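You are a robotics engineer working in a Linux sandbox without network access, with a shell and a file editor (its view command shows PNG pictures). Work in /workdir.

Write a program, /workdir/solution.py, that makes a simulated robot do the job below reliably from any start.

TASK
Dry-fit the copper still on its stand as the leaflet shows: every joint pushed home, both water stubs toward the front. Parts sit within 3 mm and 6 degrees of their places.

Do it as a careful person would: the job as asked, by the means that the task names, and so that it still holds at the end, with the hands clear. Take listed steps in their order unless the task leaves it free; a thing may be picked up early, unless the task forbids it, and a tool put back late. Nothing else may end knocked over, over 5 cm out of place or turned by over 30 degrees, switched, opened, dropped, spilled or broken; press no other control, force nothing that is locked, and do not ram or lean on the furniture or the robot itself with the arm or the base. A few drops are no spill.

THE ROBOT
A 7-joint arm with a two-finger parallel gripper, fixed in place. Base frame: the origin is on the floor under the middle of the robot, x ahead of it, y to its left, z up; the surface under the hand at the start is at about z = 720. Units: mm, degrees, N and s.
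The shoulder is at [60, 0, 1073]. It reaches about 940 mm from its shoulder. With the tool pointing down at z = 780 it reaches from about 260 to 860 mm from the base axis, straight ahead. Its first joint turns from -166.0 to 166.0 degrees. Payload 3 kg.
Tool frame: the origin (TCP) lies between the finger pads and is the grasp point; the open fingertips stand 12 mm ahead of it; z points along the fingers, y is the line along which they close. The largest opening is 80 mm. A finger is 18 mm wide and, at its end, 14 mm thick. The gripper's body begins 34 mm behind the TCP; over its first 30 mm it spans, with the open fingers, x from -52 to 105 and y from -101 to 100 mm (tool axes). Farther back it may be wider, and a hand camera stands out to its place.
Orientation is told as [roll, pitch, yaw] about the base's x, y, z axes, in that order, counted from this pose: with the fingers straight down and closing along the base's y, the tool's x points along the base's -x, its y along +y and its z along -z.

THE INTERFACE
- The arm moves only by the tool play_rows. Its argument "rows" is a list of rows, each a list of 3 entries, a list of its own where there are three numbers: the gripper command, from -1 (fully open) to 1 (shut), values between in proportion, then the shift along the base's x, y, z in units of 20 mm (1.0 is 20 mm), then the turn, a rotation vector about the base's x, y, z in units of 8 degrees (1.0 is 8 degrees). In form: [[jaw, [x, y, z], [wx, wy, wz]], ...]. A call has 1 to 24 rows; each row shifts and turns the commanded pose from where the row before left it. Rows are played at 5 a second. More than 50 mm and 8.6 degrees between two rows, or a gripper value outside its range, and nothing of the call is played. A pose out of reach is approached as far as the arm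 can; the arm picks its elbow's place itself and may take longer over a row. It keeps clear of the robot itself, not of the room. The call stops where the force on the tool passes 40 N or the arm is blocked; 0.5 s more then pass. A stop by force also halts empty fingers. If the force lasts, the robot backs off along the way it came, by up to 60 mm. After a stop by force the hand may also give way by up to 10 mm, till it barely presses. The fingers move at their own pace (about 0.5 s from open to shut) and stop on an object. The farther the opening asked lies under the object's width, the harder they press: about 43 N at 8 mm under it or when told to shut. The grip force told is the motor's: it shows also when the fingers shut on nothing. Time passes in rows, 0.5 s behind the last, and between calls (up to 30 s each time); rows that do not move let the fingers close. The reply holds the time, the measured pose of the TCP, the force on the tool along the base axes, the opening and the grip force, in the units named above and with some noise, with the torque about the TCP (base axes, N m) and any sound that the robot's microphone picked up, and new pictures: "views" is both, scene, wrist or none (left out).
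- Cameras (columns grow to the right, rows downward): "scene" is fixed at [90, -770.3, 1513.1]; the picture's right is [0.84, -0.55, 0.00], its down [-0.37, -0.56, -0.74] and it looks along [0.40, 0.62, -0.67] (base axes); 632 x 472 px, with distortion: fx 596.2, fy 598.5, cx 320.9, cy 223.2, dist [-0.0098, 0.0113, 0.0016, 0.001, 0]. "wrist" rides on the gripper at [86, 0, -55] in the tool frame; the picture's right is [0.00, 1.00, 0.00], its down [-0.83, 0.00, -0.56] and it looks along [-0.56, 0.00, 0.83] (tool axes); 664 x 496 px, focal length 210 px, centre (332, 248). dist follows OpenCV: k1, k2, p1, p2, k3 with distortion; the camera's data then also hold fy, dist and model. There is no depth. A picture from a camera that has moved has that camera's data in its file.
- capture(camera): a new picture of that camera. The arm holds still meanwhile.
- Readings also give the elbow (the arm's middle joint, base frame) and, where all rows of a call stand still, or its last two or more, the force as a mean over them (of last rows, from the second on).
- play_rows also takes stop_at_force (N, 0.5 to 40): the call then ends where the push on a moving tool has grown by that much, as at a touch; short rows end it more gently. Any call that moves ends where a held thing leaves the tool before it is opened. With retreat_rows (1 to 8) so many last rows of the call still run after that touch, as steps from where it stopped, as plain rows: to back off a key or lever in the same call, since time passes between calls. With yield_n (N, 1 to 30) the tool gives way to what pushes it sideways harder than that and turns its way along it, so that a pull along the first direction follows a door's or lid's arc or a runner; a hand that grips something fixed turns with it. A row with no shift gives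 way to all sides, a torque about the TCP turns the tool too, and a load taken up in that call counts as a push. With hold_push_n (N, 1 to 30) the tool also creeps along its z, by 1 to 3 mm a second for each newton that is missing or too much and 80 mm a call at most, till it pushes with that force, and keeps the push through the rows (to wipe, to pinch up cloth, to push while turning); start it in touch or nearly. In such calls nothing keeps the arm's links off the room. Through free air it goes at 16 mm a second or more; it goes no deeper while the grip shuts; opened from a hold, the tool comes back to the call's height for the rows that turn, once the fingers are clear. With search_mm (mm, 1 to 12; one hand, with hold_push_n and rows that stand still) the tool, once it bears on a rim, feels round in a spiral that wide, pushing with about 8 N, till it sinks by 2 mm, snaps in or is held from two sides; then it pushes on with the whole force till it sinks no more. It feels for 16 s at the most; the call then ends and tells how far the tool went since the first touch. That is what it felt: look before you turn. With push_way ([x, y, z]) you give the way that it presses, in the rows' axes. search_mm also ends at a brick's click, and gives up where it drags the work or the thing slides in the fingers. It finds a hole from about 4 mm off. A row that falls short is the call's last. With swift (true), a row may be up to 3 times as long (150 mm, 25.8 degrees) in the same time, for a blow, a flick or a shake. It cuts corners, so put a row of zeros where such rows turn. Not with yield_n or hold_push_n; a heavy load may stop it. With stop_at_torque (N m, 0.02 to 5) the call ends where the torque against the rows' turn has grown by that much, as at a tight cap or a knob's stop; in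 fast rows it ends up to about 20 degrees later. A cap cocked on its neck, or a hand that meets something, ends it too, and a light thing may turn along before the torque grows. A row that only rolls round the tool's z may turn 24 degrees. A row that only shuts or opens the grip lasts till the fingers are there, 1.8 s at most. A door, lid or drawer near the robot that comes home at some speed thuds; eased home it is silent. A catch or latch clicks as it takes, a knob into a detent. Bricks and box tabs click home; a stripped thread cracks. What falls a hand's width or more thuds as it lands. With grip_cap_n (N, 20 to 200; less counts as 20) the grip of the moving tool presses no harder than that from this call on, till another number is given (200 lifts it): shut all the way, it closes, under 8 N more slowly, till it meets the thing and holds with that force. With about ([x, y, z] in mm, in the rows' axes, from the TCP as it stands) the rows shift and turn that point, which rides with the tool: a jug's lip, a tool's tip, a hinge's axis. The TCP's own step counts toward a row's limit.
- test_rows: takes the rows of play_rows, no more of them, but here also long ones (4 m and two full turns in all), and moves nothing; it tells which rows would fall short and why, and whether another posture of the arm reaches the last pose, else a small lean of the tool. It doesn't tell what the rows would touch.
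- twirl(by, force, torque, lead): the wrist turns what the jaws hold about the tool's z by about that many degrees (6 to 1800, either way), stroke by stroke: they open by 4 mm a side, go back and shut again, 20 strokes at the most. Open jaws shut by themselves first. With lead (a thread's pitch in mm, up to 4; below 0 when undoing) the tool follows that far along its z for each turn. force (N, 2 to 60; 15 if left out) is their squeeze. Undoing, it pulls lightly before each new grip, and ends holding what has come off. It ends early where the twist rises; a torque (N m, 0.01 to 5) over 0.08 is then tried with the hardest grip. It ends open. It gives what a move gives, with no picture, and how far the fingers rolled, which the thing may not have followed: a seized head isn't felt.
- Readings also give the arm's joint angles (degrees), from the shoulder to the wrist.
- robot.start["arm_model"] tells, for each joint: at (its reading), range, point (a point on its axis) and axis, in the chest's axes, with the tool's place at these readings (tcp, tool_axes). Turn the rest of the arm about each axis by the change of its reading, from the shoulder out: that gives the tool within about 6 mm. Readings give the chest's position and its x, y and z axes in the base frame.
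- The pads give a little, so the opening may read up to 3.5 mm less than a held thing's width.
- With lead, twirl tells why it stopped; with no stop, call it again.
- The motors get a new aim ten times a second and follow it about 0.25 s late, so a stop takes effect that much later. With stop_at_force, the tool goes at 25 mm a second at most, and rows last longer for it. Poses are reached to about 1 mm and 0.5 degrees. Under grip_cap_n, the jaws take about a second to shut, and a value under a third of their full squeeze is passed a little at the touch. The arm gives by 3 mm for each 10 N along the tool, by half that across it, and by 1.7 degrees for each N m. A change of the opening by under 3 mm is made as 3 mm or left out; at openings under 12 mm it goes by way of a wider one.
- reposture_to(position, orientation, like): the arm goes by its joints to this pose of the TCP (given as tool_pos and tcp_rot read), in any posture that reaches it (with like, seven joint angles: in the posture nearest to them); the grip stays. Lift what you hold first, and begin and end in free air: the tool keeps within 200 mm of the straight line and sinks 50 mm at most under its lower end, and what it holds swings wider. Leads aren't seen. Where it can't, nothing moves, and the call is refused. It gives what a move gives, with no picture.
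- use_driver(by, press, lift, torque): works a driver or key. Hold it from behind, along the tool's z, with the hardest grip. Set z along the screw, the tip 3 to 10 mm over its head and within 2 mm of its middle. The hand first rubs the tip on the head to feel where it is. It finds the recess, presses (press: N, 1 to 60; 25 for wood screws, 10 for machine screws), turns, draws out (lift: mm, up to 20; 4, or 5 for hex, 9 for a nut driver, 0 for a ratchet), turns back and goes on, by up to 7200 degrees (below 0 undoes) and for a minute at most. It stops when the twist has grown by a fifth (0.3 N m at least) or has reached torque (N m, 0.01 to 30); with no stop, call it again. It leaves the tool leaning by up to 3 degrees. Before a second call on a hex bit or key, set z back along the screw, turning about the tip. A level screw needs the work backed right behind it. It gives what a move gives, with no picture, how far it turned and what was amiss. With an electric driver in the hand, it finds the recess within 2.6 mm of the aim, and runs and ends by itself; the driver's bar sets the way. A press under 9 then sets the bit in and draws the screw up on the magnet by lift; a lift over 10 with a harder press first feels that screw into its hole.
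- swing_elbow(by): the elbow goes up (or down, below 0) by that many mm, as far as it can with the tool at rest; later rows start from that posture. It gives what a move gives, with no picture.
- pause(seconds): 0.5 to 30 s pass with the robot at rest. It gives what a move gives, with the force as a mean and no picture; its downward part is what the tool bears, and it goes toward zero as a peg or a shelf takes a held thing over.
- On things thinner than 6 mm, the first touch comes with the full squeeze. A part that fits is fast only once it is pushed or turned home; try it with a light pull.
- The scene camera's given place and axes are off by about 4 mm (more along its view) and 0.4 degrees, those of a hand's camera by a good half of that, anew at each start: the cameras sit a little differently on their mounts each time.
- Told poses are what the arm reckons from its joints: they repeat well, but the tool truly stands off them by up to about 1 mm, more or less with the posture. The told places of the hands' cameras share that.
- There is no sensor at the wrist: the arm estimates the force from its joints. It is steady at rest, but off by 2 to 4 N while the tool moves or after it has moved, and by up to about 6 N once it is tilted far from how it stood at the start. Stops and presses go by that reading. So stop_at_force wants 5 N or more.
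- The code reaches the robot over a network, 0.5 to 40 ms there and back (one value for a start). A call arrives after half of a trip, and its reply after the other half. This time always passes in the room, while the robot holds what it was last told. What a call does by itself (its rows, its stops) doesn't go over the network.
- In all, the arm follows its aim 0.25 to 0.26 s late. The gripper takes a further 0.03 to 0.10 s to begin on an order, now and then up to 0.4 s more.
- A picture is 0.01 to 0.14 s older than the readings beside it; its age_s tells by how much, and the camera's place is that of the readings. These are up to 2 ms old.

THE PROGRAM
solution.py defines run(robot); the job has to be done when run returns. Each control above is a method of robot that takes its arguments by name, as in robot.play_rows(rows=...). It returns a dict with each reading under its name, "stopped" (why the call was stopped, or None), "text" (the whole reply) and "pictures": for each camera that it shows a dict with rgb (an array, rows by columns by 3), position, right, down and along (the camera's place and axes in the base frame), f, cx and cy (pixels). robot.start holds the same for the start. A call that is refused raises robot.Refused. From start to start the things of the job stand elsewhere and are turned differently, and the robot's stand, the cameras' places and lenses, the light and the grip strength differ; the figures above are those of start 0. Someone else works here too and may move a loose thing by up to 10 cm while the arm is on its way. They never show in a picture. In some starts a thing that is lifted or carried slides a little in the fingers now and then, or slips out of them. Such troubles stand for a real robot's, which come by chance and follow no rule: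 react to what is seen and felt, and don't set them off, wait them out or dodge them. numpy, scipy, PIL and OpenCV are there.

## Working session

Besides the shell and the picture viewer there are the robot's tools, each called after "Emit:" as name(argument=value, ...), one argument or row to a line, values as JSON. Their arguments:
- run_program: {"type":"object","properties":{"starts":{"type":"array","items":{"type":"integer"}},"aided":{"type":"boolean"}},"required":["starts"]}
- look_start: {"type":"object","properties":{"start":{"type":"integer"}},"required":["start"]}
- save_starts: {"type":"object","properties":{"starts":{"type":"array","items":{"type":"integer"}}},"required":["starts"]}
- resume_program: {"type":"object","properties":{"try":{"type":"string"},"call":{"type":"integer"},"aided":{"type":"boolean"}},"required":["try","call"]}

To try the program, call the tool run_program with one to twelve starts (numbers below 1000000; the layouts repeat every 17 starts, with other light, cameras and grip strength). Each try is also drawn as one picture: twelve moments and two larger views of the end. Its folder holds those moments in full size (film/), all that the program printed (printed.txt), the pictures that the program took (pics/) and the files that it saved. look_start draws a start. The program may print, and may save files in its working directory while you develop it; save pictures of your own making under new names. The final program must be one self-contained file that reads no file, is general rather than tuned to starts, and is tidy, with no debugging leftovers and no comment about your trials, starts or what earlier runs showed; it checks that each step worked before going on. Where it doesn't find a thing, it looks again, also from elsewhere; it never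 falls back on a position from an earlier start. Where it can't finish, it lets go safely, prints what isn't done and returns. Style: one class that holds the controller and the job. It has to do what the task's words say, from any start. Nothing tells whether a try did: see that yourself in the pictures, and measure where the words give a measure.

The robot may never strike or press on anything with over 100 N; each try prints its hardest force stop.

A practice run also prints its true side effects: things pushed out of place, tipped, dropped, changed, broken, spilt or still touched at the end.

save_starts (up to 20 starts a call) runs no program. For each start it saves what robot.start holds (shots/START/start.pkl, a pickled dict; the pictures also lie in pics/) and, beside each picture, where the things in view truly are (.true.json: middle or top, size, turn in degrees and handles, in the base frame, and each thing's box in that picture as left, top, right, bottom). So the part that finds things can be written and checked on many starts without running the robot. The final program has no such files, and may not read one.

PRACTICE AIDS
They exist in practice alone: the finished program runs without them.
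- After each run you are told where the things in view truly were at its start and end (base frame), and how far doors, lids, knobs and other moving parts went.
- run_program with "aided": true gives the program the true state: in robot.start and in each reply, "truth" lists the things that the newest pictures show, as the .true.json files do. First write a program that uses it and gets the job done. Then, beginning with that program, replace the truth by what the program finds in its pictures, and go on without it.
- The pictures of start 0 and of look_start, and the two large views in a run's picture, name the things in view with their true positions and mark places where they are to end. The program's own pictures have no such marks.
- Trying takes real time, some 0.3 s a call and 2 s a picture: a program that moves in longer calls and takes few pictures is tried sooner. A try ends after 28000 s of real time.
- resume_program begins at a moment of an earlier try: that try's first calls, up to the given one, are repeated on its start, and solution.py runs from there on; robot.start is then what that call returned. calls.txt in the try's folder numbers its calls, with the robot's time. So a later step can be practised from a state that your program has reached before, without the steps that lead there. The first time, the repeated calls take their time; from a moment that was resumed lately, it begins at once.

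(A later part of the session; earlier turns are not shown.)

Emit:
run_program(
  starts=[141,142,143,144,145,146,147,148,149,150,151,152],
  aided=true,
)

```text
start 141: the program ran to its end; ended at 1696 s after 1105 calls; force stops 0; side effects: none; picture: runs/025_start141/film.png
truly, at the start (base frame, mm): riveted copper boiler middle [282.0, 740.0, 774.0], turned -46.0 degrees; vapour cone middle [120.0, 662.0, 760.0], turned 49.0 degrees; still collar middle [385.0, 626.0, 745.0], turned -45.0 degrees; still cap middle [318.0, 559.0, 745.0], turned -45.0 degrees; column tube middle [693.0, 325.0, 772.0], turned -45.0 degrees; column reducer middle [211.0, 491.0, 766.0], turned 157.0 degrees; copper stub middle [701.0, 151.0, 755.0], turned 154.0 degrees; long condenser pipe middle [753.0, 272.0, 869.0], turned -45.0 degrees; jacket tee middle [638.0, 267.0, 761.0], turned -45.0 degrees; water jacket middle [806.0, 219.0, 792.0], turned -45.0 degrees; jacket tee middle [749.0, 126.0, 761.0], turned 121.0 degrees; copper stub middle [590.0, 187.0, 748.0], turned -45.0 degrees; copper stub middle [640.0, 138.0, 748.0], turned -45.0 degrees; swan neck middle [352.0, 293.0, 744.0], turned -10.0 degrees; still stand middle [491.0, 428.0, 772.0], turned -45.0 degrees; still kit board middle [467.0, 403.0, 751.0], turned -45.0 degrees
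truly, at the end (base frame, mm): riveted copper boiler middle [453.0, 467.0, 784.0], turned -46.0 degrees; vapour cone middle [453.0, 467.0, 848.0], turned -127.0 degrees; still collar middle [453.0, 467.0, 878.0], turned 74.0 degrees; still cap middle [453.0, 467.0, 893.0], turned 103.0 degrees; column tube middle [453.0, 467.0, 932.0], turned 29.0 degrees; column reducer middle [453.0, 467.0, 978.0], turned -174.0 degrees; long condenser pipe middle [558.0, 360.0, 909.0], turned -56.0 degrees; jacket tee middle [554.0, 356.0, 841.0], turned -135.0 degrees; water jacket middle [558.0, 361.0, 911.0], turned -62.0 degrees; jacket tee middle [553.0, 356.0, 981.0], turned -135.0 degrees; copper stub middle [532.0, 334.0, 838.0], turned -42.0 degrees; copper stub middle [531.0, 333.0, 979.0], turned 135.0 degrees; swan neck middle [203.0, 605.0, 742.0], turned -135.0 degrees
Not done: swan neck 
fitted 13 t 1696.0 real 2664 pics 233

start 142: the program ran to its end; ended at 1128 s after 753 calls; force stops 0; side effects: none; picture: runs/025_start142/film.png
truly, at the start (base frame, mm): riveted copper boiler middle [574.0, 359.0, 774.0], turned -101.0 degrees; vapour cone middle [342.0, 437.0, 756.0], turned 111.0 degrees; still collar middle [565.0, 220.0, 745.0], turned -90.0 degrees; still cap middle [470.0, 220.0, 745.0], turned -90.0 degrees; column tube middle [685.0, -135.0, 741.0], turned -94.0 degrees; column reducer middle [357.0, 280.0, 766.0], turned -36.0 degrees; copper stub middle [459.0, -353.0, 755.0], turned 47.0 degrees; long condenser pipe middle [575.0, -290.0, 869.0], turned -90.0 degrees; jacket tee middle [490.0, -212.0, 761.0], turned -90.0 degrees; water jacket middle [575.0, -365.0, 792.0], turned -90.0 degrees; jacket tee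 middle [660.0, -359.0, 739.0], turned -96.0 degrees; copper stub middle [400.0, -235.0, 748.0], turned -90.0 degrees; copper stub middle [400.0, -305.0, 748.0], turned -90.0 degrees; swan neck middle [333.0, 123.0, 749.0], turned 92.0 degrees; still stand middle [500.0, 5.0, 772.0], turned -90.0 degrees; still kit board middle [465.0, 5.0, 751.0], turned -90.0 degrees
truly, at the end (base frame, mm): riveted copper boiler middle [501.0, 60.0, 784.0], turned -90.0 degrees; vapour cone middle [501.0, 60.0, 848.0], turned -173.0 degrees; still collar middle [501.0, 60.0, 878.0], turned 75.0 degrees; still cap middle [501.0, 60.0, 893.0], turned -69.0 degrees; column tube middle [501.0, 60.0, 932.0], turned -28.0 degrees; column reducer middle [501.0, 60.0, 978.0], turned -65.0 degrees; long condenser pipe middle [500.0, -90.0, 909.0], turned -134.0 degrees; jacket tee middle [493.0, -90.0, 841.0], turned -180.0 degrees; water jacket middle [501.0, -90.0, 911.0], turned -60.0 degrees; jacket tee middle [494.0, -90.0, 981.0], turned 180.0 degrees; copper stub middle [462.0, -90.0, 838.0], turned -87.0 degrees; copper stub middle [463.0, -90.0, 979.0], turned -79.0 degrees; swan neck middle [501.0, -15.0, 1050.0], turned -91.0 degrees
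The still is dry-fitted.
fitted 14 t 1127.7 real 1828 pics 164

start 143: the program ran to its end; ended at 1040 s after 655 calls; force stops 0; side effects: none; picture: runs/025_start143/film.png
truly, at the start (base frame, mm): riveted copper boiler middle [238.0, 792.0, 772.0], turned 79.0 degrees; vapour cone middle [109.0, 654.0, 760.0], turned -32.0 degrees; still collar middle [385.0, 626.0, 745.0], turned -45.0 degrees; still cap middle [318.0, 559.0, 745.0], turned -45.0 degrees; column tube middle [638.0, 522.0, 740.0], turned -45.0 degrees; column reducer middle [255.0, 495.0, 766.0], turned -45.0 degrees; copper stub middle [717.0, 163.0, 755.0], turned -79.0 degrees; long condenser pipe middle [753.0, 272.0, 869.0], turned -45.0 degrees; jacket tee middle [638.0, 267.0, 761.0], turned -45.0 degrees; water jacket middle [806.0, 219.0, 792.0], turned -45.0 degrees; jacket tee middle [761.0, 202.0, 761.0], turned 45.0 degrees; copper stub middle [590.0, 187.0, 748.0], turned -45.0 degrees; copper stub middle [640.0, 138.0, 748.0], turned -45.0 degrees; swan neck middle [431.0, 233.0, 749.0], turned 135.0 degrees; still stand middle [491.0, 428.0, 772.0], turned -45.0 degrees; still kit board middle [467.0, 403.0, 751.0], turned -45.0 degrees
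truly, at the end (base frame, mm): riveted copper boiler middle [453.0, 466.0, 784.0], turned -46.0 degrees; vapour cone middle [453.0, 467.0, 848.0], turned 11.0 degrees; still collar middle [453.0, 467.0, 878.0], turned 43.0 degrees; still cap middle [453.0, 467.0, 893.0], turned 43.0 degrees; column tube middle [453.0, 467.0, 932.0], turned 99.0 degrees; column reducer middle [453.0, 467.0, 978.0], turned -91.0 degrees; copper stub middle [453.0, 467.0, 1023.0], turned 39.0 degrees; long condenser pipe middle [559.0, 361.0, 909.0], turned -105.0 degrees; jacket tee middle [554.0, 356.0, 841.0], turned -135.0 degrees; water jacket middle [559.0, 361.0, 911.0], turned -60.0 degrees; jacket tee middle [554.0, 356.0, 981.0], turned -134.0 degrees; copper stub middle [532.0, 334.0, 839.0], turned -43.0 degrees; copper stub middle [532.0, 333.0, 979.0], turned -35.0 degrees; swan neck middle [506.0, 414.0, 1050.0], turned -45.0 degrees
The still is dry-fitted.
fitted 14 t 1039.8 real 1834 pics 128

start 144: the program ran to its end; ended at 1125 s after 747 calls; force stops 0; side effects: none; picture: runs/025_start144/film.png
truly, at the start (base frame, mm): riveted copper boiler middle [555.0, 372.0, 774.0], turned -73.0 degrees; vapour cone middle [341.0, 428.0, 757.0], turned -54.0 degrees; still collar middle [565.0, 220.0, 745.0], turned -90.0 degrees; still cap middle [470.0, 220.0, 745.0], turned -90.0 degrees; column tube middle [336.0, -197.0, 772.0], turned 66.0 degrees; column reducer middle [380.0, 220.0, 766.0], turned -90.0 degrees; copper stub middle [480.0, -352.0, 755.0], turned -178.0 degrees; long condenser pipe middle [575.0, -290.0, 869.0], turned -90.0 degrees; jacket tee middle [490.0, -212.0, 761.0], turned -90.0 degrees; water jacket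 middle [575.0, -365.0, 792.0], turned -90.0 degrees; jacket tee middle [646.0, -248.0, 749.0], turned -63.0 degrees; copper stub middle [400.0, -235.0, 748.0], turned -90.0 degrees; copper stub middle [400.0, -305.0, 748.0], turned -90.0 degrees; swan neck middle [325.0, 86.0, 744.0], turned -113.0 degrees; still stand middle [500.0, 5.0, 772.0], turned -90.0 degrees; still kit board middle [465.0, 5.0, 751.0], turned -90.0 degrees
truly, at the end (base frame, mm): riveted copper boiler middle [500.0, 59.0, 784.0], turned -13.0 degrees; vapour cone middle [500.0, 60.0, 848.0], turned 144.0 degrees; still collar middle [500.0, 60.0, 878.0], turned 2.0 degrees; still cap middle [500.0, 60.0, 893.0], turned 3.0 degrees; column tube middle [500.0, 60.0, 932.0], turned 99.0 degrees; column reducer middle [500.0, 60.0, 978.0], turned 167.0 degrees; copper stub middle [501.0, 60.0, 1023.0], turned -163.0 degrees; long condenser pipe middle [500.0, -90.0, 909.0], turned -120.0 degrees; jacket tee middle [493.0, -90.0, 841.0], turned 180.0 degrees; water jacket middle [500.0, -90.0, 911.0], turned -106.0 degrees; jacket tee middle [493.0, -90.0, 981.0], turned -179.0 degrees; copper stub middle [462.0, -90.0, 838.0], turned -87.0 degrees; copper stub middle [462.0, -90.0, 980.0], turned -82.0 degrees; swan neck middle [500.0, -15.0, 1050.0], turned 90.0 degrees
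Not done: boiler 
fitted 14 t 1125.3 real 1839 pics 154

start 145: the program ran to its end; ended at 1126 s after 746 calls; force stops 0; side effects: none; picture: runs/025_start145/film.png
truly, at the start (base frame, mm): riveted copper boiler middle [131.0, 820.0, 774.0], turned -56.0 degrees; vapour cone middle [-44.0, 663.0, 758.0], turned -22.0 degrees; still collar middle [244.0, 696.0, 745.0], turned -45.0 degrees; still cap middle [177.0, 629.0, 745.0], turned -45.0 degrees; column tube middle [403.0, 305.0, 772.0], turned -43.0 degrees; column reducer middle [113.0, 566.0, 766.0], turned -45.0 degrees; copper stub middle [614.0, 221.0, 755.0], turned -60.0 degrees; long condenser pipe middle [612.0, 343.0, 869.0], turned -45.0 degrees; jacket tee middle [496.0, 338.0, 761.0], turned -45.0 degrees; water jacket middle [665.0, 290.0, 792.0], turned -45.0 degrees; jacket tee middle [716.0, 227.0, 749.0], turned 47.0 degrees; copper stub middle [449.0, 258.0, 748.0], turned -45.0 degrees; copper stub middle [499.0, 209.0, 748.0], turned -45.0 degrees; swan neck middle [168.0, 441.0, 749.0], turned 122.0 degrees
truly, at the end (base frame, mm): riveted copper boiler middle [311.0, 537.0, 784.0], turned -45.0 degrees; vapour cone middle [311.0, 537.0, 848.0], turned 56.0 degrees; still collar middle [311.0, 537.0, 878.0], turned 32.0 degrees; still cap middle [311.0, 537.0, 893.0], turned 30.0 degrees; column tube middle [311.0, 538.0, 932.0], turned 32.0 degrees; column reducer middle [311.0, 537.0, 978.0], turned 0.0 degrees; copper stub middle [311.0, 538.0, 1023.0], turned -104.0 degrees; long condenser pipe middle [417.0, 431.0, 909.0], turned 75.0 degrees; jacket tee middle [412.0, 427.0, 841.0], turned -135.0 degrees; water jacket middle [417.0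, 431.0, 911.0], turned -31.0 degrees; jacket tee middle [412.0, 426.0, 981.0], turned -134.0 degrees; copper stub middle [390.0, 405.0, 838.0], turned -42.0 degrees; copper stub middle [390.0, 404.0, 979.0], turned -36.0 degrees; swan neck middle [363.0, 485.0, 1050.0], turned 135.0 degrees
The still is dry-fitted.
fitted 14 t 1126.3 real 1868 pics 147

start 146: the program ran to its end; ended at 1024 s after 655 calls; force stops 0; side effects: none; picture: runs/025_start146/film.png
truly, at the start (base frame, mm): riveted copper boiler middle [181.0, 700.0, 774.0], turned -25.0 degrees; vapour cone middle [19.0, 532.0, 761.0], turned -174.0 degrees; still collar middle [279.0, 590.0, 745.0], turned -45.0 degrees; still cap middle [212.0, 523.0, 745.0], turned -45.0 degrees; column tube middle [547.0, 296.0, 772.0], turned 76.0 degrees; column reducer middle [148.0, 460.0, 766.0], turned -45.0 degrees; copper stub middle [584.0, 117.0, 755.0], turned -44.0 degrees; long condenser pipe middle [647.0, 237.0, 869.0], turned -45.0 degrees; jacket tee middle [532.0, 232.0, 761.0], turned -45.0 degrees; water jacket middle [700.0, 184.0, 792.0], turned -45.0 degrees; jacket tee middle [688.0, 308.0, 749.0], turned -57.0 degrees; copper stub middle [484.0, 152.0, 748.0], turned -45.0 degrees; copper stub middle [534.0, 103.0, 748.0], turned -45.0 degrees; swan neck middle [308.0, 215.0, 749.0], turned -38.0 degrees; still stand middle [385.0, 392.0, 772.0], turned -45.0 degrees; still kit board middle [361.0, 368.0, 751.0], turned -45.0 degrees
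truly, at the end (base frame, mm): riveted copper boiler middle [347.0, 431.0, 784.0], turned -44.0 degrees; vapour cone middle [347.0, 431.0, 848.0], turned 170.0 degrees; still collar middle [347.0, 431.0, 878.0], turned 164.0 degrees; still cap middle [346.0, 432.0, 893.0], turned 165.0 degrees; column tube middle [346.0, 432.0, 932.0], turned 30.0 degrees; column reducer middle [346.0, 432.0, 978.0], turned -165.0 degrees; copper stub middle [346.0, 431.0, 1023.0], turned 165.0 degrees; long condenser pipe middle [453.0, 325.0, 909.0], turned -45.0 degrees; jacket tee middle [448.0, 320.0, 841.0], turned -135.0 degrees; water jacket middle [453.0, 325.0, 911.0], turned -30.0 degrees; jacket tee middle [448.0, 320.0, 981.0], turned -135.0 degrees; copper stub middle [426.0, 298.0, 838.0], turned -42.0 degrees; copper stub middle [426.0, 298.0, 980.0], turned 135.0 degrees; swan neck middle [400.0, 378.0, 1050.0], turned -45.0 degrees
The still is dry-fitted.
fitted 14 t 1023.8 real 1729 pics 128

start 147: the program ran to its end; ended at 1071 s after 691 calls; force stops 0; side effects: none; picture: runs/025_start147/film.png
truly, at the start (base frame, mm): riveted copper boiler middle [182.0, 661.0, 774.0], turned 85.0 degrees; vapour cone middle [74.0, 516.0, 761.0], turned -25.0 degrees; still collar middle [315.0, 555.0, 745.0], turned -45.0 degrees; still cap middle [247.0, 488.0, 745.0], turned -45.0 degrees; column tube middle [622.0, 255.0, 772.0], turned -45.0 degrees; column reducer middle [184.0, 424.0, 766.0], turned -45.0 degrees; copper stub middle [635.0, 76.0, 755.0], turned 31.0 degrees; long condenser pipe middle [682.0, 202.0, 869.0], turned -45.0 degrees; jacket tee middle [567.0, 197.0, 761.0], turned -45.0 degrees; water jacket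 middle [735.0, 148.0, 792.0], turned -45.0 degrees; jacket tee middle [490.0, 37.0, 761.0], turned -140.0 degrees; copper stub middle [520.0, 117.0, 748.0], turned -45.0 degrees; copper stub middle [569.0, 67.0, 748.0], turned -45.0 degrees; swan neck middle [272.0, 296.0, 749.0], turned 164.0 degrees; still stand middle [421.0, 357.0, 772.0], turned -45.0 degrees; still kit board middle [396.0, 332.0, 751.0], turned -45.0 degrees
truly, at the end (base frame, mm): riveted copper boiler middle [381.0, 397.0, 784.0], turned -43.0 degrees; vapour cone middle [381.0, 397.0, 848.0], turned 172.0 degrees; still collar middle [382.0, 396.0, 878.0], turned 78.0 degrees; still cap middle [382.0, 396.0, 893.0], turned -12.0 degrees; column tube middle [382.0, 395.0, 932.0], turned -102.0 degrees; column reducer middle [382.0, 395.0, 978.0], turned -132.0 degrees; copper stub middle [382.0, 396.0, 1023.0], turned -41.0 degrees; long condenser pipe middle [488.0, 290.0, 909.0], turned 105.0 degrees; jacket tee middle [483.0, 285.0, 841.0], turned -135.0 degrees; water jacket middle [488.0, 290.0, 911.0], turned -75.0 degrees; jacket tee middle [483.0, 285.0, 981.0], turned -134.0 degrees; copper stub middle [461.0, 263.0, 839.0], turned -43.0 degrees; copper stub middle [462.0, 262.0, 979.0], turned -34.0 degrees; swan neck middle [435.0, 343.0, 1050.0], turned -45.0 degrees
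The still is dry-fitted.
fitted 14 t 1071.3 real 1862 pics 135

start 148: the program ran to its end; ended at 1146 s after 752 calls; force stops 0; side effects: none; picture: runs/025_start148/film.png
truly, at the start (base frame, mm): riveted copper boiler middle [572.0, 501.0, 771.0], turned -84.0 degrees; vapour cone middle [350.0, 446.0, 759.0], turned 14.0 degrees; still collar middle [565.0, 270.0, 745.0], turned -90.0 degrees; still cap middle [470.0, 270.0, 745.0], turned -90.0 degrees; column tube middle [594.0, -128.0, 772.0], turned 169.0 degrees; column reducer middle [336.0, 258.0, 766.0], turned 116.0 degrees; copper stub middle [453.0, -293.0, 755.0], turned -173.0 degrees; long condenser pipe middle [575.0, -240.0, 869.0], turned -90.0 degrees; jacket tee middle [490.0, -162.0, 761.0], turned -90.0 degrees; water jacket middle [575.0, -315.0, 792.0], turned -90.0 degrees; jacket tee middle [335.0, -171.0, 761.0], turned 63.0 degrees; copper stub middle [400.0, -185.0, 748.0], turned -90.0 degrees; copper stub middle [400.0, -255.0, 748.0], turned -90.0 degrees; swan neck middle [310.0, 28.0, 744.0], turned 98.0 degrees; still stand middle [500.0, 55.0, 772.0], turned -90.0 degrees; still kit board middle [465.0, 55.0, 751.0], turned -90.0 degrees
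truly, at the end (base frame, mm): riveted copper boiler middle [500.0, 111.0, 784.0], turned -86.0 degrees; vapour cone middle [500.0, 111.0, 848.0], turned 48.0 degrees; still collar middle [500.0, 111.0, 878.0], turned 79.0 degrees; still cap middle [500.0, 111.0, 893.0], turned 155.0 degrees; column tube middle [500.0, 111.0, 932.0], turned -67.0 degrees; column reducer middle [500.0, 110.0, 978.0], turned 60.0 degrees; copper stub middle [500.0, 110.0, 1023.0], turned 100.0 degrees; long condenser pipe middle [500.0, -40.0, 909.0], turned -139.0 degrees; jacket tee middle [493.0, -40.0, 841.0], turned -180.0 degrees; water jacket middle [500.0, -40.0, 911.0], turned -106.0 degrees; jacket tee middle [493.0, -40.0, 981.0], turned 179.0 degrees; copper stub middle [462.0, -40.0, 839.0], turned 99.0 degrees; copper stub middle [462.0, -39.0, 979.0], turned -82.0 degrees; swan neck middle [500.0, 35.0, 1050.0], turned 90.0 degrees
Not done: boiler 
fitted 14 t 1145.5 real 1946 pics 150

start 149: the program ran to its end; ended at 1158 s after 787 calls; force stops 0; side effects: none; picture: runs/025_start149/film.png
truly, at the start (base frame, mm): riveted copper boiler middle [202.0, 839.0, 774.0], turned 41.0 degrees; vapour cone middle [20.0, 662.0, 757.0], turned 147.0 degrees; still collar middle [315.0, 696.0, 745.0], turned -45.0 degrees; still cap middle [247.0, 629.0, 745.0], turned -45.0 degrees; column tube middle [671.0, 501.0, 740.0], turned 137.0 degrees; column reducer middle [153.0, 595.0, 766.0], turned -128.0 degrees; copper stub middle [652.0, 201.0, 755.0], turned -68.0 degrees; long condenser pipe middle [682.0, 343.0, 869.0], turned -45.0 degrees; jacket tee middle [567.0, 338.0, 761.0], turned -45.0 degrees; water jacket middle [735.0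, 290.0, 792.0], turned -45.0 degrees; jacket tee middle [489.0, 192.0, 761.0], turned -141.0 degrees; copper stub middle [520.0, 258.0, 748.0], turned -45.0 degrees; copper stub middle [569.0, 209.0, 748.0], turned -45.0 degrees; swan neck middle [298.0, 440.0, 749.0], turned -67.0 degrees; still stand middle [421.0, 499.0, 772.0], turned -45.0 degrees; still kit board middle [396.0, 474.0, 751.0], turned -45.0 degrees
truly, at the end (base frame, mm): riveted copper boiler middle [382.0, 538.0, 784.0], turned -44.0 degrees; vapour cone middle [383.0, 538.0, 848.0], turned -136.0 degrees; still collar middle [383.0, 538.0, 878.0], turned 121.0 degrees; still cap middle [382.0, 538.0, 893.0], turned -17.0 degrees; column tube middle [382.0, 538.0, 932.0], turned -152.0 degrees; column reducer middle [382.0, 538.0, 978.0], turned -96.0 degrees; copper stub middle [382.0, 538.0, 1023.0], turned -6.0 degrees; long condenser pipe middle [488.0, 431.0, 909.0], turned -75.0 degrees; jacket tee middle [483.0, 427.0, 841.0], turned -135.0 degrees; water jacket middle [488.0, 431.0, 911.0], turned 15.0 degrees; jacket tee middle [483.0, 426.0, 981.0], turned -135.0 degrees; copper stub middle [460.0, 404.0, 838.0], turned 146.0 degrees; copper stub middle [461.0, 404.0, 980.0], turned -36.0 degrees; swan neck middle [435.0, 485.0, 1050.0], turned -45.0 degrees
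The still is dry-fitted.
fitted 14 t 1157.8 real 2030 pics 143

start 150: the program ran to its end; ended at 1277 s after 867 calls; force stops 0; side effects: none; picture: runs/025_start150/film.png
truly, at the start (base frame, mm): riveted copper boiler middle [293.0, 726.0, 774.0], turned 142.0 degrees; vapour cone middle [141.0, 613.0, 760.0], turned -173.0 degrees; still collar middle [421.0, 590.0, 745.0], turned -45.0 degrees; still cap middle [354.0, 523.0, 745.0], turned -45.0 degrees; column tube middle [717.0, 462.0, 742.0], turned 142.0 degrees; column reducer middle [310.0, 587.0, 766.0], turned 157.0 degrees; copper stub middle [766.0, 100.0, 755.0], turned -31.0 degrees; long condenser pipe middle [788.0, 237.0, 869.0], turned -45.0 degrees; jacket tee middle [673.0, 232.0, 761.0], turned -45.0 degrees; water jacket middle [841.0, 184.0, 792.0], turned -45.0 degrees; jacket tee middle [771.0, 309.0, 761.0], turned 94.0 degrees; copper stub middle [626.0, 152.0, 748.0], turned -45.0 degrees; copper stub middle [675.0, 103.0, 748.0], turned -45.0 degrees; swan neck middle [487.0, 165.0, 744.0], turned 155.0 degrees
truly, at the end (base frame, mm): riveted copper boiler middle [488.0, 432.0, 784.0], turned -46.0 degrees; vapour cone middle [488.0, 432.0, 848.0], turned -55.0 degrees; still collar middle [488.0, 432.0, 878.0], turned 106.0 degrees; still cap middle [488.0, 432.0, 893.0], turned 26.0 degrees; column tube middle [488.0, 432.0, 932.0], turned -34.0 degrees; column reducer middle [488.0, 432.0, 978.0], turned -39.0 degrees; copper stub middle [488.0, 432.0, 1023.0], turned 179.0 degrees; long condenser pipe middle [594.0, 325.0, 909.0], turned 91.0 degrees; jacket tee middle [589.0, 321.0, 841.0], turned -135.0 degrees; water jacket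 middle [594.0, 325.0, 911.0], turned -45.0 degrees; jacket tee middle [589.0, 320.0, 981.0], turned -135.0 degrees; copper stub middle [567.0, 298.0, 838.0], turned -135.0 degrees; copper stub middle [567.0, 298.0, 980.0], turned -36.0 degrees; swan neck middle [541.0, 379.0, 1050.0], turned 135.0 degrees
The still is dry-fitted.
fitted 14 t 1276.7 real 1980 pics 171

start 151: the program ran to its end; ended at 1258 s after 838 calls; force stops 0; side effects: none; picture: runs/025_start151/film.png
truly, at the start (base frame, mm): riveted copper boiler middle [286.0, 658.0, 774.0], turned -18.0 degrees; vapour cone middle [75.0, 555.0, 756.0], turned -100.0 degrees; still collar middle [385.0, 555.0, 745.0], turned -45.0 degrees; still cap middle [318.0, 488.0, 745.0], turned -45.0 degrees; column tube middle [380.0, 279.0, 772.0], turned 141.0 degrees; column reducer middle [184.0, 441.0, 766.0], turned -69.0 degrees; copper stub middle [728.0, 100.0, 755.0], turned -55.0 degrees; long condenser pipe middle [753.0, 202.0, 869.0], turned -45.0 degrees; jacket tee middle [638.0, 197.0, 761.0], turned -45.0 degrees; water jacket middle [806.0, 148.0, 792.0], turned -45.0 degrees; jacket tee middle [864.0, 64.0, 732.0], turned 43.0 degrees; copper stub middle [590.0, 117.0, 748.0], turned -45.0 degrees; copper stub middle [640.0, 67.0, 748.0], turned -45.0 degrees; swan neck middle [471.0, 180.0, 749.0], turned 162.0 degrees; still stand middle [491.0, 357.0, 772.0], turned -45.0 degrees; still kit board middle [467.0, 332.0, 751.0], turned -45.0 degrees
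truly, at the end (base frame, mm): riveted copper boiler middle [453.0, 397.0, 784.0], turned -45.0 degrees; vapour cone middle [453.0, 396.0, 848.0], turned -25.0 degrees; still collar middle [453.0, 396.0, 878.0], turned 101.0 degrees; still cap middle [453.0, 396.0, 893.0], turned 76.0 degrees; column tube middle [453.0, 396.0, 932.0], turned -82.0 degrees; column reducer middle [453.0, 396.0, 978.0], turned -98.0 degrees; copper stub middle [453.0, 396.0, 1023.0], turned 109.0 degrees; long condenser pipe middle [559.0, 290.0, 909.0], turned -91.0 degrees; jacket tee middle [554.0, 285.0, 841.0], turned -135.0 degrees; water jacket middle [559.0, 290.0, 911.0], turned -59.0 degrees; jacket tee middle [554.0, 285.0, 981.0], turned -135.0 degrees; copper stub middle [532.0, 263.0, 839.0], turned -42.0 degrees; copper stub middle [532.0, 263.0, 979.0], turned -36.0 degrees; swan neck middle [506.0, 343.0, 1050.0], turned -45.0 degrees
The still is dry-fitted.
fitted 14 t 1258.0 real 1962 pics 165

start 152: the program ran to its end; ended at 1160 s after 758 calls; force stops 0; side effects: none; picture: runs/025_start152/film.png
truly, at the start (base frame, mm): riveted copper boiler middle [120.0, 683.0, 774.0], turned -45.0 degrees; vapour cone middle [-12.0, 609.0, 758.0], turned -52.0 degrees; still collar middle [279.0, 590.0, 745.0], turned -45.0 degrees; still cap middle [212.0, 523.0, 745.0], turned -45.0 degrees; column tube middle [380.0, 170.0, 772.0], turned 60.0 degrees; column reducer middle [148.0, 460.0, 766.0], turned -45.0 degrees; copper stub middle [628.0, 106.0, 755.0], turned 102.0 degrees; long condenser pipe middle [647.0, 237.0, 869.0], turned -45.0 degrees; jacket tee middle [532.0, 232.0, 761.0], turned -45.0 degrees; water jacket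 middle [700.0, 184.0, 792.0], turned -45.0 degrees; jacket tee middle [568.0, 47.0, 761.0], turned -123.0 degrees; copper stub middle [484.0, 152.0, 748.0], turned -45.0 degrees; copper stub middle [534.0, 103.0, 748.0], turned -45.0 degrees; swan neck middle [238.0, 361.0, 749.0], turned -62.0 degrees; still stand middle [385.0, 392.0, 772.0], turned -45.0 degrees; still kit board middle [361.0, 368.0, 751.0], turned -45.0 degrees
truly, at the end (base frame, mm): riveted copper boiler middle [347.0, 431.0, 784.0], turned -120.0 degrees; vapour cone middle [347.0, 432.0, 848.0], turned -147.0 degrees; still collar middle [347.0, 432.0, 878.0], turned 70.0 degrees; still cap middle [346.0, 432.0, 893.0], turned 70.0 degrees; column tube middle [347.0, 432.0, 932.0], turned -64.0 degrees; column reducer middle [347.0, 431.0, 978.0], turned -170.0 degrees; copper stub middle [347.0, 432.0, 1023.0], turned -23.0 degrees; long condenser pipe middle [453.0, 325.0, 909.0], turned 118.0 degrees; jacket tee middle [448.0, 321.0, 841.0], turned -135.0 degrees; water jacket middle [452.0, 325.0, 911.0], turned -30.0 degrees; jacket tee middle [448.0, 320.0, 981.0], turned -134.0 degrees; copper stub middle [426.0, 298.0, 838.0], turned -42.0 degrees; copper stub middle [426.0, 298.0, 980.0], turned -36.0 degrees; swan neck middle [400.0, 379.0, 1050.0], turned 135.0 degrees
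Not done: boiler 
fitted 14 t 1159.7 real 1948 pics 142
```

```bash
cd /workdir; cat dev/odd.sh; for s in 144 148 152; do echo == $s; grep -E "seam|boiler|SETBACK|STOP" runs/025_start$s/log.txt | cut -c1-230 | head -50; done
```

```text
#!/bin/bash
# odd.sh RUNPREFIX [width] [maxlines]: unusual lines
for d in /workdir/runs/$1*; do echo "## $(basename $d) $(grep "TRUTH copper stub" $d/log.txt | awk '{printf "%s ", $8}')"; sed 's/  */ /g; s/ F \[[^]]*\]$//; s/ [0-9]*s [0-9]*r v/ v/; s/np.float64//g; s/ (the readings are.*//; s/; the commanded.*//' $d/log.txt | grep -E "SETBACK|STRAYED|STOP|SOUND|SLID|NOT HOME|stock|missing \['|staging|Traceback|Error|plug [1-9]" | cut -c1-${2:-130} | head -${3:-12}; done
== 144
[47 71s 133r v13] found boiler 1.87 | est-true [-0.25 -0.09  0.46] yaw -73.0/-90 tilt 0/0.0 F [ 0. -2. -2.]
[47 71s 136r v13] plan boiler 0.80 [ 0.  59.2 73. ] [ 0.  0. -1.] 0 F [ 0. -2. -2.]
[56 87s 154r v15] measure boiler 0.60 [ 0.06  0.1  -0.2 ] [0. 0. 0.] | est-true [-0.19  0.01  0.26] yaw -73.0/-90 tilt 0/0.0 F [ 0. -2. -1.]
[66 97s 165r v16] held boiler 0.55 0.51 F [-0. -2. -1.]
[75 110s 191r v18] held boiler 0.59 0.67 F [ 0. -2. -5.]
[86 124s 214r v20] inspect boiler [0.67 0.65 0.21 0.6 ] [ 0.43  0.27 -0.07] [-0.09 -0.02 -0.05] | est-true [ 0.33 -0.47  0.03] yaw -163.0/180 tilt 0/0.1 F [-2. -1. -2.]
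[101 142s 237r v23] inspect boiler [0.65 0.63 0.21 0.58] [0.32 0.42 0.11] [-0.07  0.   -0.05] | est-true [ 0.25 -0.35  0.22] yaw -163.0/180 tilt 0/0.1 F [-2.  0.  1.]
[101 142s 237r v23] seam 0.58 99.99 | est-true [ 0.25 -0.35  0.22] yaw -163.0/10 tilt 0/0.1 F [-2.  0.  1.]
[101 142s 237r v23] NOT HOME boiler F [-2.  0.  1.]
[108 153s 251r v25] measure boiler 0.58 [ 0.16 -0.15 -0.26] [ 0.04 -0.02 -0.  ] | est-true [ 0.39 -0.53 -0.04] yaw -163.0/10 tilt 0/0.0 F [-3. -3. -3.]
[121 173s 290r v27] inspect boiler [0.69 0.67 0.25 0.63] [ 0.35 -0.7   0.1 ] [ 0.11 -0.02  0.01] | est-true [0.26 0.4  0.21] yaw 7.0/-180 tilt 0/0.1 F [-1. -0. -1.]
[138 197s 317r v30] inspect boiler [0.65 0.63 0.2  0.58] [ 0.42 -0.77  0.03] [0.1  0.05 0.01] | est-true [0.38 0.34 0.14] yaw 7.0/-180 tilt 0/0.1 F [-4. -2. -0.]
[138 197s 317r v30] seam 0.60 99.99 | est-true [0.38 0.34 0.14] yaw 7.0/10 tilt 0/0.1 F [-4. -2. -0.]
[138 197s 317r v30] NOT HOME boiler F [-4. -2. -0.]
[144 207s 330r v32] measure boiler 0.61 [-0.24  0.17  0.  ] [-0.    0.02  0.  ] | est-true [0.15 0.52 0.14] yaw 7.0/10 tilt 0/0.1 F [-2. -1. -0.]
[159 228s 372r v34] inspect boiler [0.7  0.68 0.47 0.63] [-0.48 -0.05  0.06] [ 0.13 -0.06  0.11] | est-true [-0.6   0.04  0.17] yaw 177.0/-180 tilt 0/0.1 F [-0. -0. -1.]
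[176 253s 401r v37] inspect boiler [0.66 0.64 0.21 0.59] [-0.24 -0.4  -0.08] [ 0.02 -0.02  0.11] | est-true [-0.33 -0.23  0.03] yaw 177.0/-180 tilt 0/0.0 F [-1. -0. -0.]
[176 253s 401r v37] seam 0.72 99.99 | est-true [-0.33 -0.23  0.03] yaw 177.0/10 tilt 0/0.0 F [-1. -0. -0.]
[176 253s 401r v37] NOT HOME boiler F [-1. -0. -0.]
[184 265s 415r v39] measure boiler 0.58 [-0.02  0.2  -0.1 ] [-0.03 -0.05 -0.  ] | est-true [-0.39 -0.   -0.08] yaw 177.0/10 tilt 0/0.1 F [-0. -1.  0.]
[198 286s 454r v41] inspect boiler [0.71 0.69 0.3  0.64] [-0.02 -0.45  0.22] [ 0.12 -0.07  0.11] | est-true [-0.15  0.65  0.33] yaw -13.0/-180 tilt 0/0.1 F [-1. -1. -1.]
[212 307s 476r v44] inspect boiler [0.65 0.63 0.21 0.58] [-0.15 -0.68  0.08] [-0.01 -0.02  0.11] | est-true [-0.24  0.51  0.18] yaw -13.0/-180 tilt 0/0.0 F [ 0. -1. -1.]
[212 307s 476r v44] seam 1.21 -12.90 | est-true [-0.24  0.51  0.18] yaw -13.0/-103 tilt 0/0.0 F [ 0. -1. -1.]
[212 307s 476r v44] NOT HOME boiler F [ 0. -1. -1.]
[233 339s 520r v49] measure boiler 0.63 [-0.16  0.03  0.02] [ 0.05  0.01 -0.  ] | est-true [-0.39  0.5   0.2 ] yaw -13.0/-103 tilt 0/0.0 F [-1. -2. -3.]
   STOP 294 stopped in row 5: the held thing left the tool; the commanded pose is now the measured one
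[294 420s 628r v61] SETBACK the cap slipped out of the fingers F [-1.  0. -1.]
[689 1043s 1713r v142] SETBACK no room for the hand at the swan neck F [-3. -2. -1.]
TRUTH riveted copper boiler [500.0, 59.0, 784.0] -13.0 0 [742.0, 827.0]
== 148
[44 72s 146r v13] found boiler 1.55 | est-true [-0.68  0.29 -0.01] yaw -84.0/-135 tilt 9/8.9 F [ 1. -0. -2.]
[64 102s 221r v19] plan boiler 0.73 [ 0.  59.2 73. ] [ 0.  0. -1.] -195 F [ 1.  1. -0.]
[71 121s 238r v21] measure boiler 0.54 [-0.19 -0.13 -0.32] [ 0.22  0.21 -0.  ] | est-true [-0.71  0.   -0.31] yaw -84.0/-135 tilt 9/8.7 F [ 2. -1.  0.]
[79 129s 248r v22] held boiler 0.55 0.58 F [ 1.  0. -1.]
[88 144s 274r v24] held boiler 0.63 0.58 F [ 0.  1. -6.]
[101 160s 299r v26] inspect boiler [0.56 0.55 0.32 0.5 ] [0.11 0.19 0.02] [  0.02  -0.18 165.08] | est-true [-0.24  0.57  0.3 ] yaw 35.0/-15 tilt 0/0.1 F [ 1.  2. -1.]
[117 184s 326r v29] inspect boiler [0.52 0.5  0.19 0.46] [-0.06 -0.1  -0.11] [  0.29   0.08 165.08] | est-true [-0.25  0.39  0.17] yaw 35.0/-15 tilt 0/0.2 F [ 1.  2. -1.]
[117 184s 326r v29] seam 0.43 100.02 | est-true [-0.25  0.39  0.17] yaw 35.0/10 tilt 0/0.2 F [ 1.  2. -1.]
[117 184s 326r v29] NOT HOME boiler F [ 1.  2. -1.]
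[124 196s 339r v31] measure boiler 0.51 [ 0.09 -0.1  -0.17] [ 0.04 -0.03 -0.  ] | est-true [-0.18  0.26 -0.01] yaw 35.0/10 tilt 0/0.2 F [ 0. -0. -0.]
[137 215s 379r v33] inspect boiler [0.59 0.57 0.19 0.52] [-0.25 -0.56 -0.15] [ 0.08  0.02 -0.02] | est-true [-0.58 -0.13  0.12] yaw -155.0/-180 tilt 0/0.1 F [ 1. -1.  0.]
[156 241s 412r v36] inspect boiler [0.52 0.5  0.17 0.45] [-0.43 -0.85 -0.22] [ 0.05  0.14 -0.02] | est-true [-0.67 -0.41  0.05] yaw -155.0/-180 tilt 0/0.1 F [-0.  0.  1.]
[156 241s 412r v36] seam 0.59 100.02 | est-true [-0.67 -0.41  0.05] yaw -155.0/10 tilt 0/0.1 F [-0.  0.  1.]
[156 241s 412r v36] NOT HOME boiler F [-0.  0.  1.]
[162 251s 424r v38] measure boiler 0.48 [ 0.19 -0.23 -0.05] [-0.05 -0.02  0.  ] | est-true [-0.51 -0.6  -0.  ] yaw -155.0/10 tilt 0/0.1 F [ 0. -0. -0.]
[175 270s 462r v40] inspect boiler [0.56 0.54 0.18 0.49] [-0.08 -0.77 -0.11] [ 0.03  0.04 -0.02] | est-true [-0.39  0.69  0.17] yaw 15.0/-180 tilt 0/0.0 F [-0.  2. -1.]
[193 297s 489r v43] inspect boiler [0.55 0.53 0.17 0.48] [ 0.  -0.9 -0.3] [-0.02  0.19 -0.02] | est-true [-0.2   0.59 -0.03] yaw 15.0/180 tilt 0/0.2 F [ 0.  2. -1.]
[193 297s 489r v43] seam 1.01 11.00 | est-true [-0.2   0.59 -0.03] yaw 15.0/-79 tilt 0/0.2 F [ 0.  2. -1.]
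[193 297s 489r v43] NOT HOME boiler F [ 0.  2. -1.]
[199 306s 500r v45] measure boiler 0.59 [-0.11  0.12  0.43] [-0.01 -0.06  0.  ] | est-true [-0.36  0.72  0.4 ] yaw 15.0/-79 tilt 0/0.1 F [ 1.  0. -1.]
[212 324s 528r v47] inspect boiler [0.54 0.52 0.16 0.47] [-0.71  1.04 -0.23] [-0.01  0.19 -0.02] | est-true [0.08 0.53 0.04] yaw -86.0/180 tilt 0/0.2 F [ 0. -2. -0.]
[221 335s 539r v50] inspect boiler [0.5  0.48 0.16 0.43] [-0.97  0.94 -0.31] [-0.08  0.26 -0.02] | est-true [-0.12  0.49 -0.04] yaw -86.0/180 tilt 0/0.3 F [ 0.  2. -0.]
[221 335s 539r v50] seam 1.65 -86.00 | est-true [-0.12  0.49 -0.04] yaw -86.0/-176 tilt 0/0.3 F [ 0.  2. -0.]
[221 335s 539r v50] NOT HOME boiler F [ 0.  2. -0.]
[246 369s 580r v55] measure boiler 0.52 [-0.13  0.12 -0.03] [ 0.03 -0.03 -0.  ] | est-true [-0.27  0.59 -0.07] yaw -86.0/-176 tilt 0/0.2 F [ 0.  1. -2.]
TRUTH riveted copper boiler [500.0, 111.0, 784.0] -86.0 0 [742.0, 827.0]
== 152
[50 73s 132r v13] found boiler 1.72 | est-true [ 1.18 -2.3   2.2 ] yaw -45.0/-45 tilt 0/0.0 F [-1.  1.  2.]
[50 73s 133r v13] plan boiler 0.78 [ 0.  59.2 73. ] [ 0.  0. -1.] -135 F [-1.  1.  2.]
[59 90s 151r v15] measure boiler 0.55 [-0.38  1.89 -1.75] [-0.  0. -0.] | est-true [ 0.8  -0.41  0.45] yaw -45.0/-45 tilt 0/0.0 F [-1.  2.  2.]
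[65 96s 159r v16] held boiler 0.55 0.53 F [0. 1. 1.]
[75 113s 191r v18] held boiler 0.56 0.67 F [-0.  0. -4.]
[87 128s 218r v20] inspect boiler [0.56 0.53 0.19 0.49] [-0.3   0.24  0.61] [  -0.35   -0.03 -135.24] | est-true [ 0.49 -1.42  1.61] yaw 90.0/90 tilt 0/0.3 F [-1. -1.  0.]
[99 142s 236r v23] inspect boiler [0.56 0.54 0.2  0.49] [ 0.69 -0.11 -0.27] [  -0.05   -0.15 -135.24] | est-true [ 1.29 -1.77  0.73] yaw 90.0/90 tilt 0/0.1 F [-0.  0.  1.]
[99 142s 236r v23] seam 0.54 145.04 | est-true [ 1.29 -1.77  0.73] yaw 90.0/55 tilt 0/0.1 F [-0.  0.  1.]
[99 142s 236r v23] NOT HOME boiler F [-0.  0.  1.]
[106 152s 247r v25] measure boiler 0.60 [-0.22  0.14  0.21] [-0.05 -0.03  0.  ] | est-true [ 1.06 -1.59  0.95] yaw 90.0/55 tilt 0/0.2 F [-1.  1.  1.]
[120 172s 287r v27] inspect boiler [0.63 0.61 0.24 0.55] [-0.66 -0.09 -0.87] [-0.18  0.21 -0.04] | est-true [-0.88 -0.72  0.13] yaw -100.0/-135 tilt 0/0.3 F [-1.  1.  0.]
[136 196s 315r v30] inspect boiler [0.48 0.46 0.17 0.41] [ 0.43  0.66 -0.32] [-0.06  0.1  -0.04] | est-true [ 0.13 -0.06  0.68] yaw -100.0/-135 tilt 0/0.1 F [-3.  1.  2.]
[136 196s 315r v30] seam 0.37 145.04 | est-true [ 0.13 -0.06  0.68] yaw -100.0/55 tilt 0/0.1 F [-3.  1.  2.]
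[136 196s 315r v30] NOT HOME boiler F [-3.  1.  2.]
[142 206s 327r v32] measure boiler 0.59 [ 0.26 -0.39  0.51] [-0.03 -0.1   0.  ] | est-true [ 0.32 -0.43  1.2 ] yaw -100.0/55 tilt 0/0.1 F [-1. -0.  1.]
[155 226s 366r v34] inspect boiler [0.59 0.56 0.22 0.51] [ 0.14  0.47 -0.39] [ 0.    0.19 -0.24] | est-true [-0.09 -1.3   0.62] yaw 70.0/-135 tilt 0/0.2 F [1. 1. 1.]
[170 246s 393r v37] inspect boiler [0.58 0.57 0.19 0.52] [ 1.3  -0.1  -0.23] [-0.1  -0.04 -0.24] | est-true [ 0.9  -1.79  0.77] yaw 70.0/-135 tilt 0/0.1 F [-2. -0. -0.]
[170 246s 393r v37] seam 0.60 145.04 | est-true [ 0.9  -1.79  0.77] yaw 70.0/55 tilt 0/0.1 F [-2. -0. -0.]
[170 246s 393r v37] NOT HOME boiler F [-2. -0. -0.]
[176 255s 402r v39] measure boiler 0.59 [-0.04  0.54  0.14] [-0.02 -0.03  0.  ] | est-true [ 0.84 -1.24  0.91] yaw 70.0/55 tilt 0/0.1 F [-1.  0.  1.]
[189 274s 443r v41] inspect boiler [0.63 0.6  0.24 0.56] [ 0.27 -0.09 -0.49] [-0.09  0.21 -0.24] | est-true [ 0.05 -0.79  0.51] yaw -120.0/-135 tilt 0/0.2 F [-2.  2.  0.]
[204 297s 466r v44] inspect boiler [0.52 0.51 0.2  0.46] [ 1.52 -0.44 -0.25] [-0.2  -0.04 -0.24] | est-true [ 1.12 -1.06  0.75] yaw -120.0/-135 tilt 0/0.2 F [0. 0. 1.]
[204 297s 466r v44] seam 0.52 145.04 | est-true [ 1.12 -1.06  0.75] yaw -120.0/55 tilt 0/0.2 F [0. 0. 1.]
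[204 297s 466r v44] NOT HOME boiler F [0. 0. 1.]
[225 325s 506r v49] measure boiler 0.70 [-0.34  0.13  0.13] [-0.02 -0.   -0.  ] | est-true [ 0.78 -0.92  0.88] yaw -120.0/55 tilt 0/0.2 F [ 0. -0. -2.]
TRUTH riveted copper boiler [347.0, 431.0, 784.0] -120.0 0 [742.0, 827.0]
```

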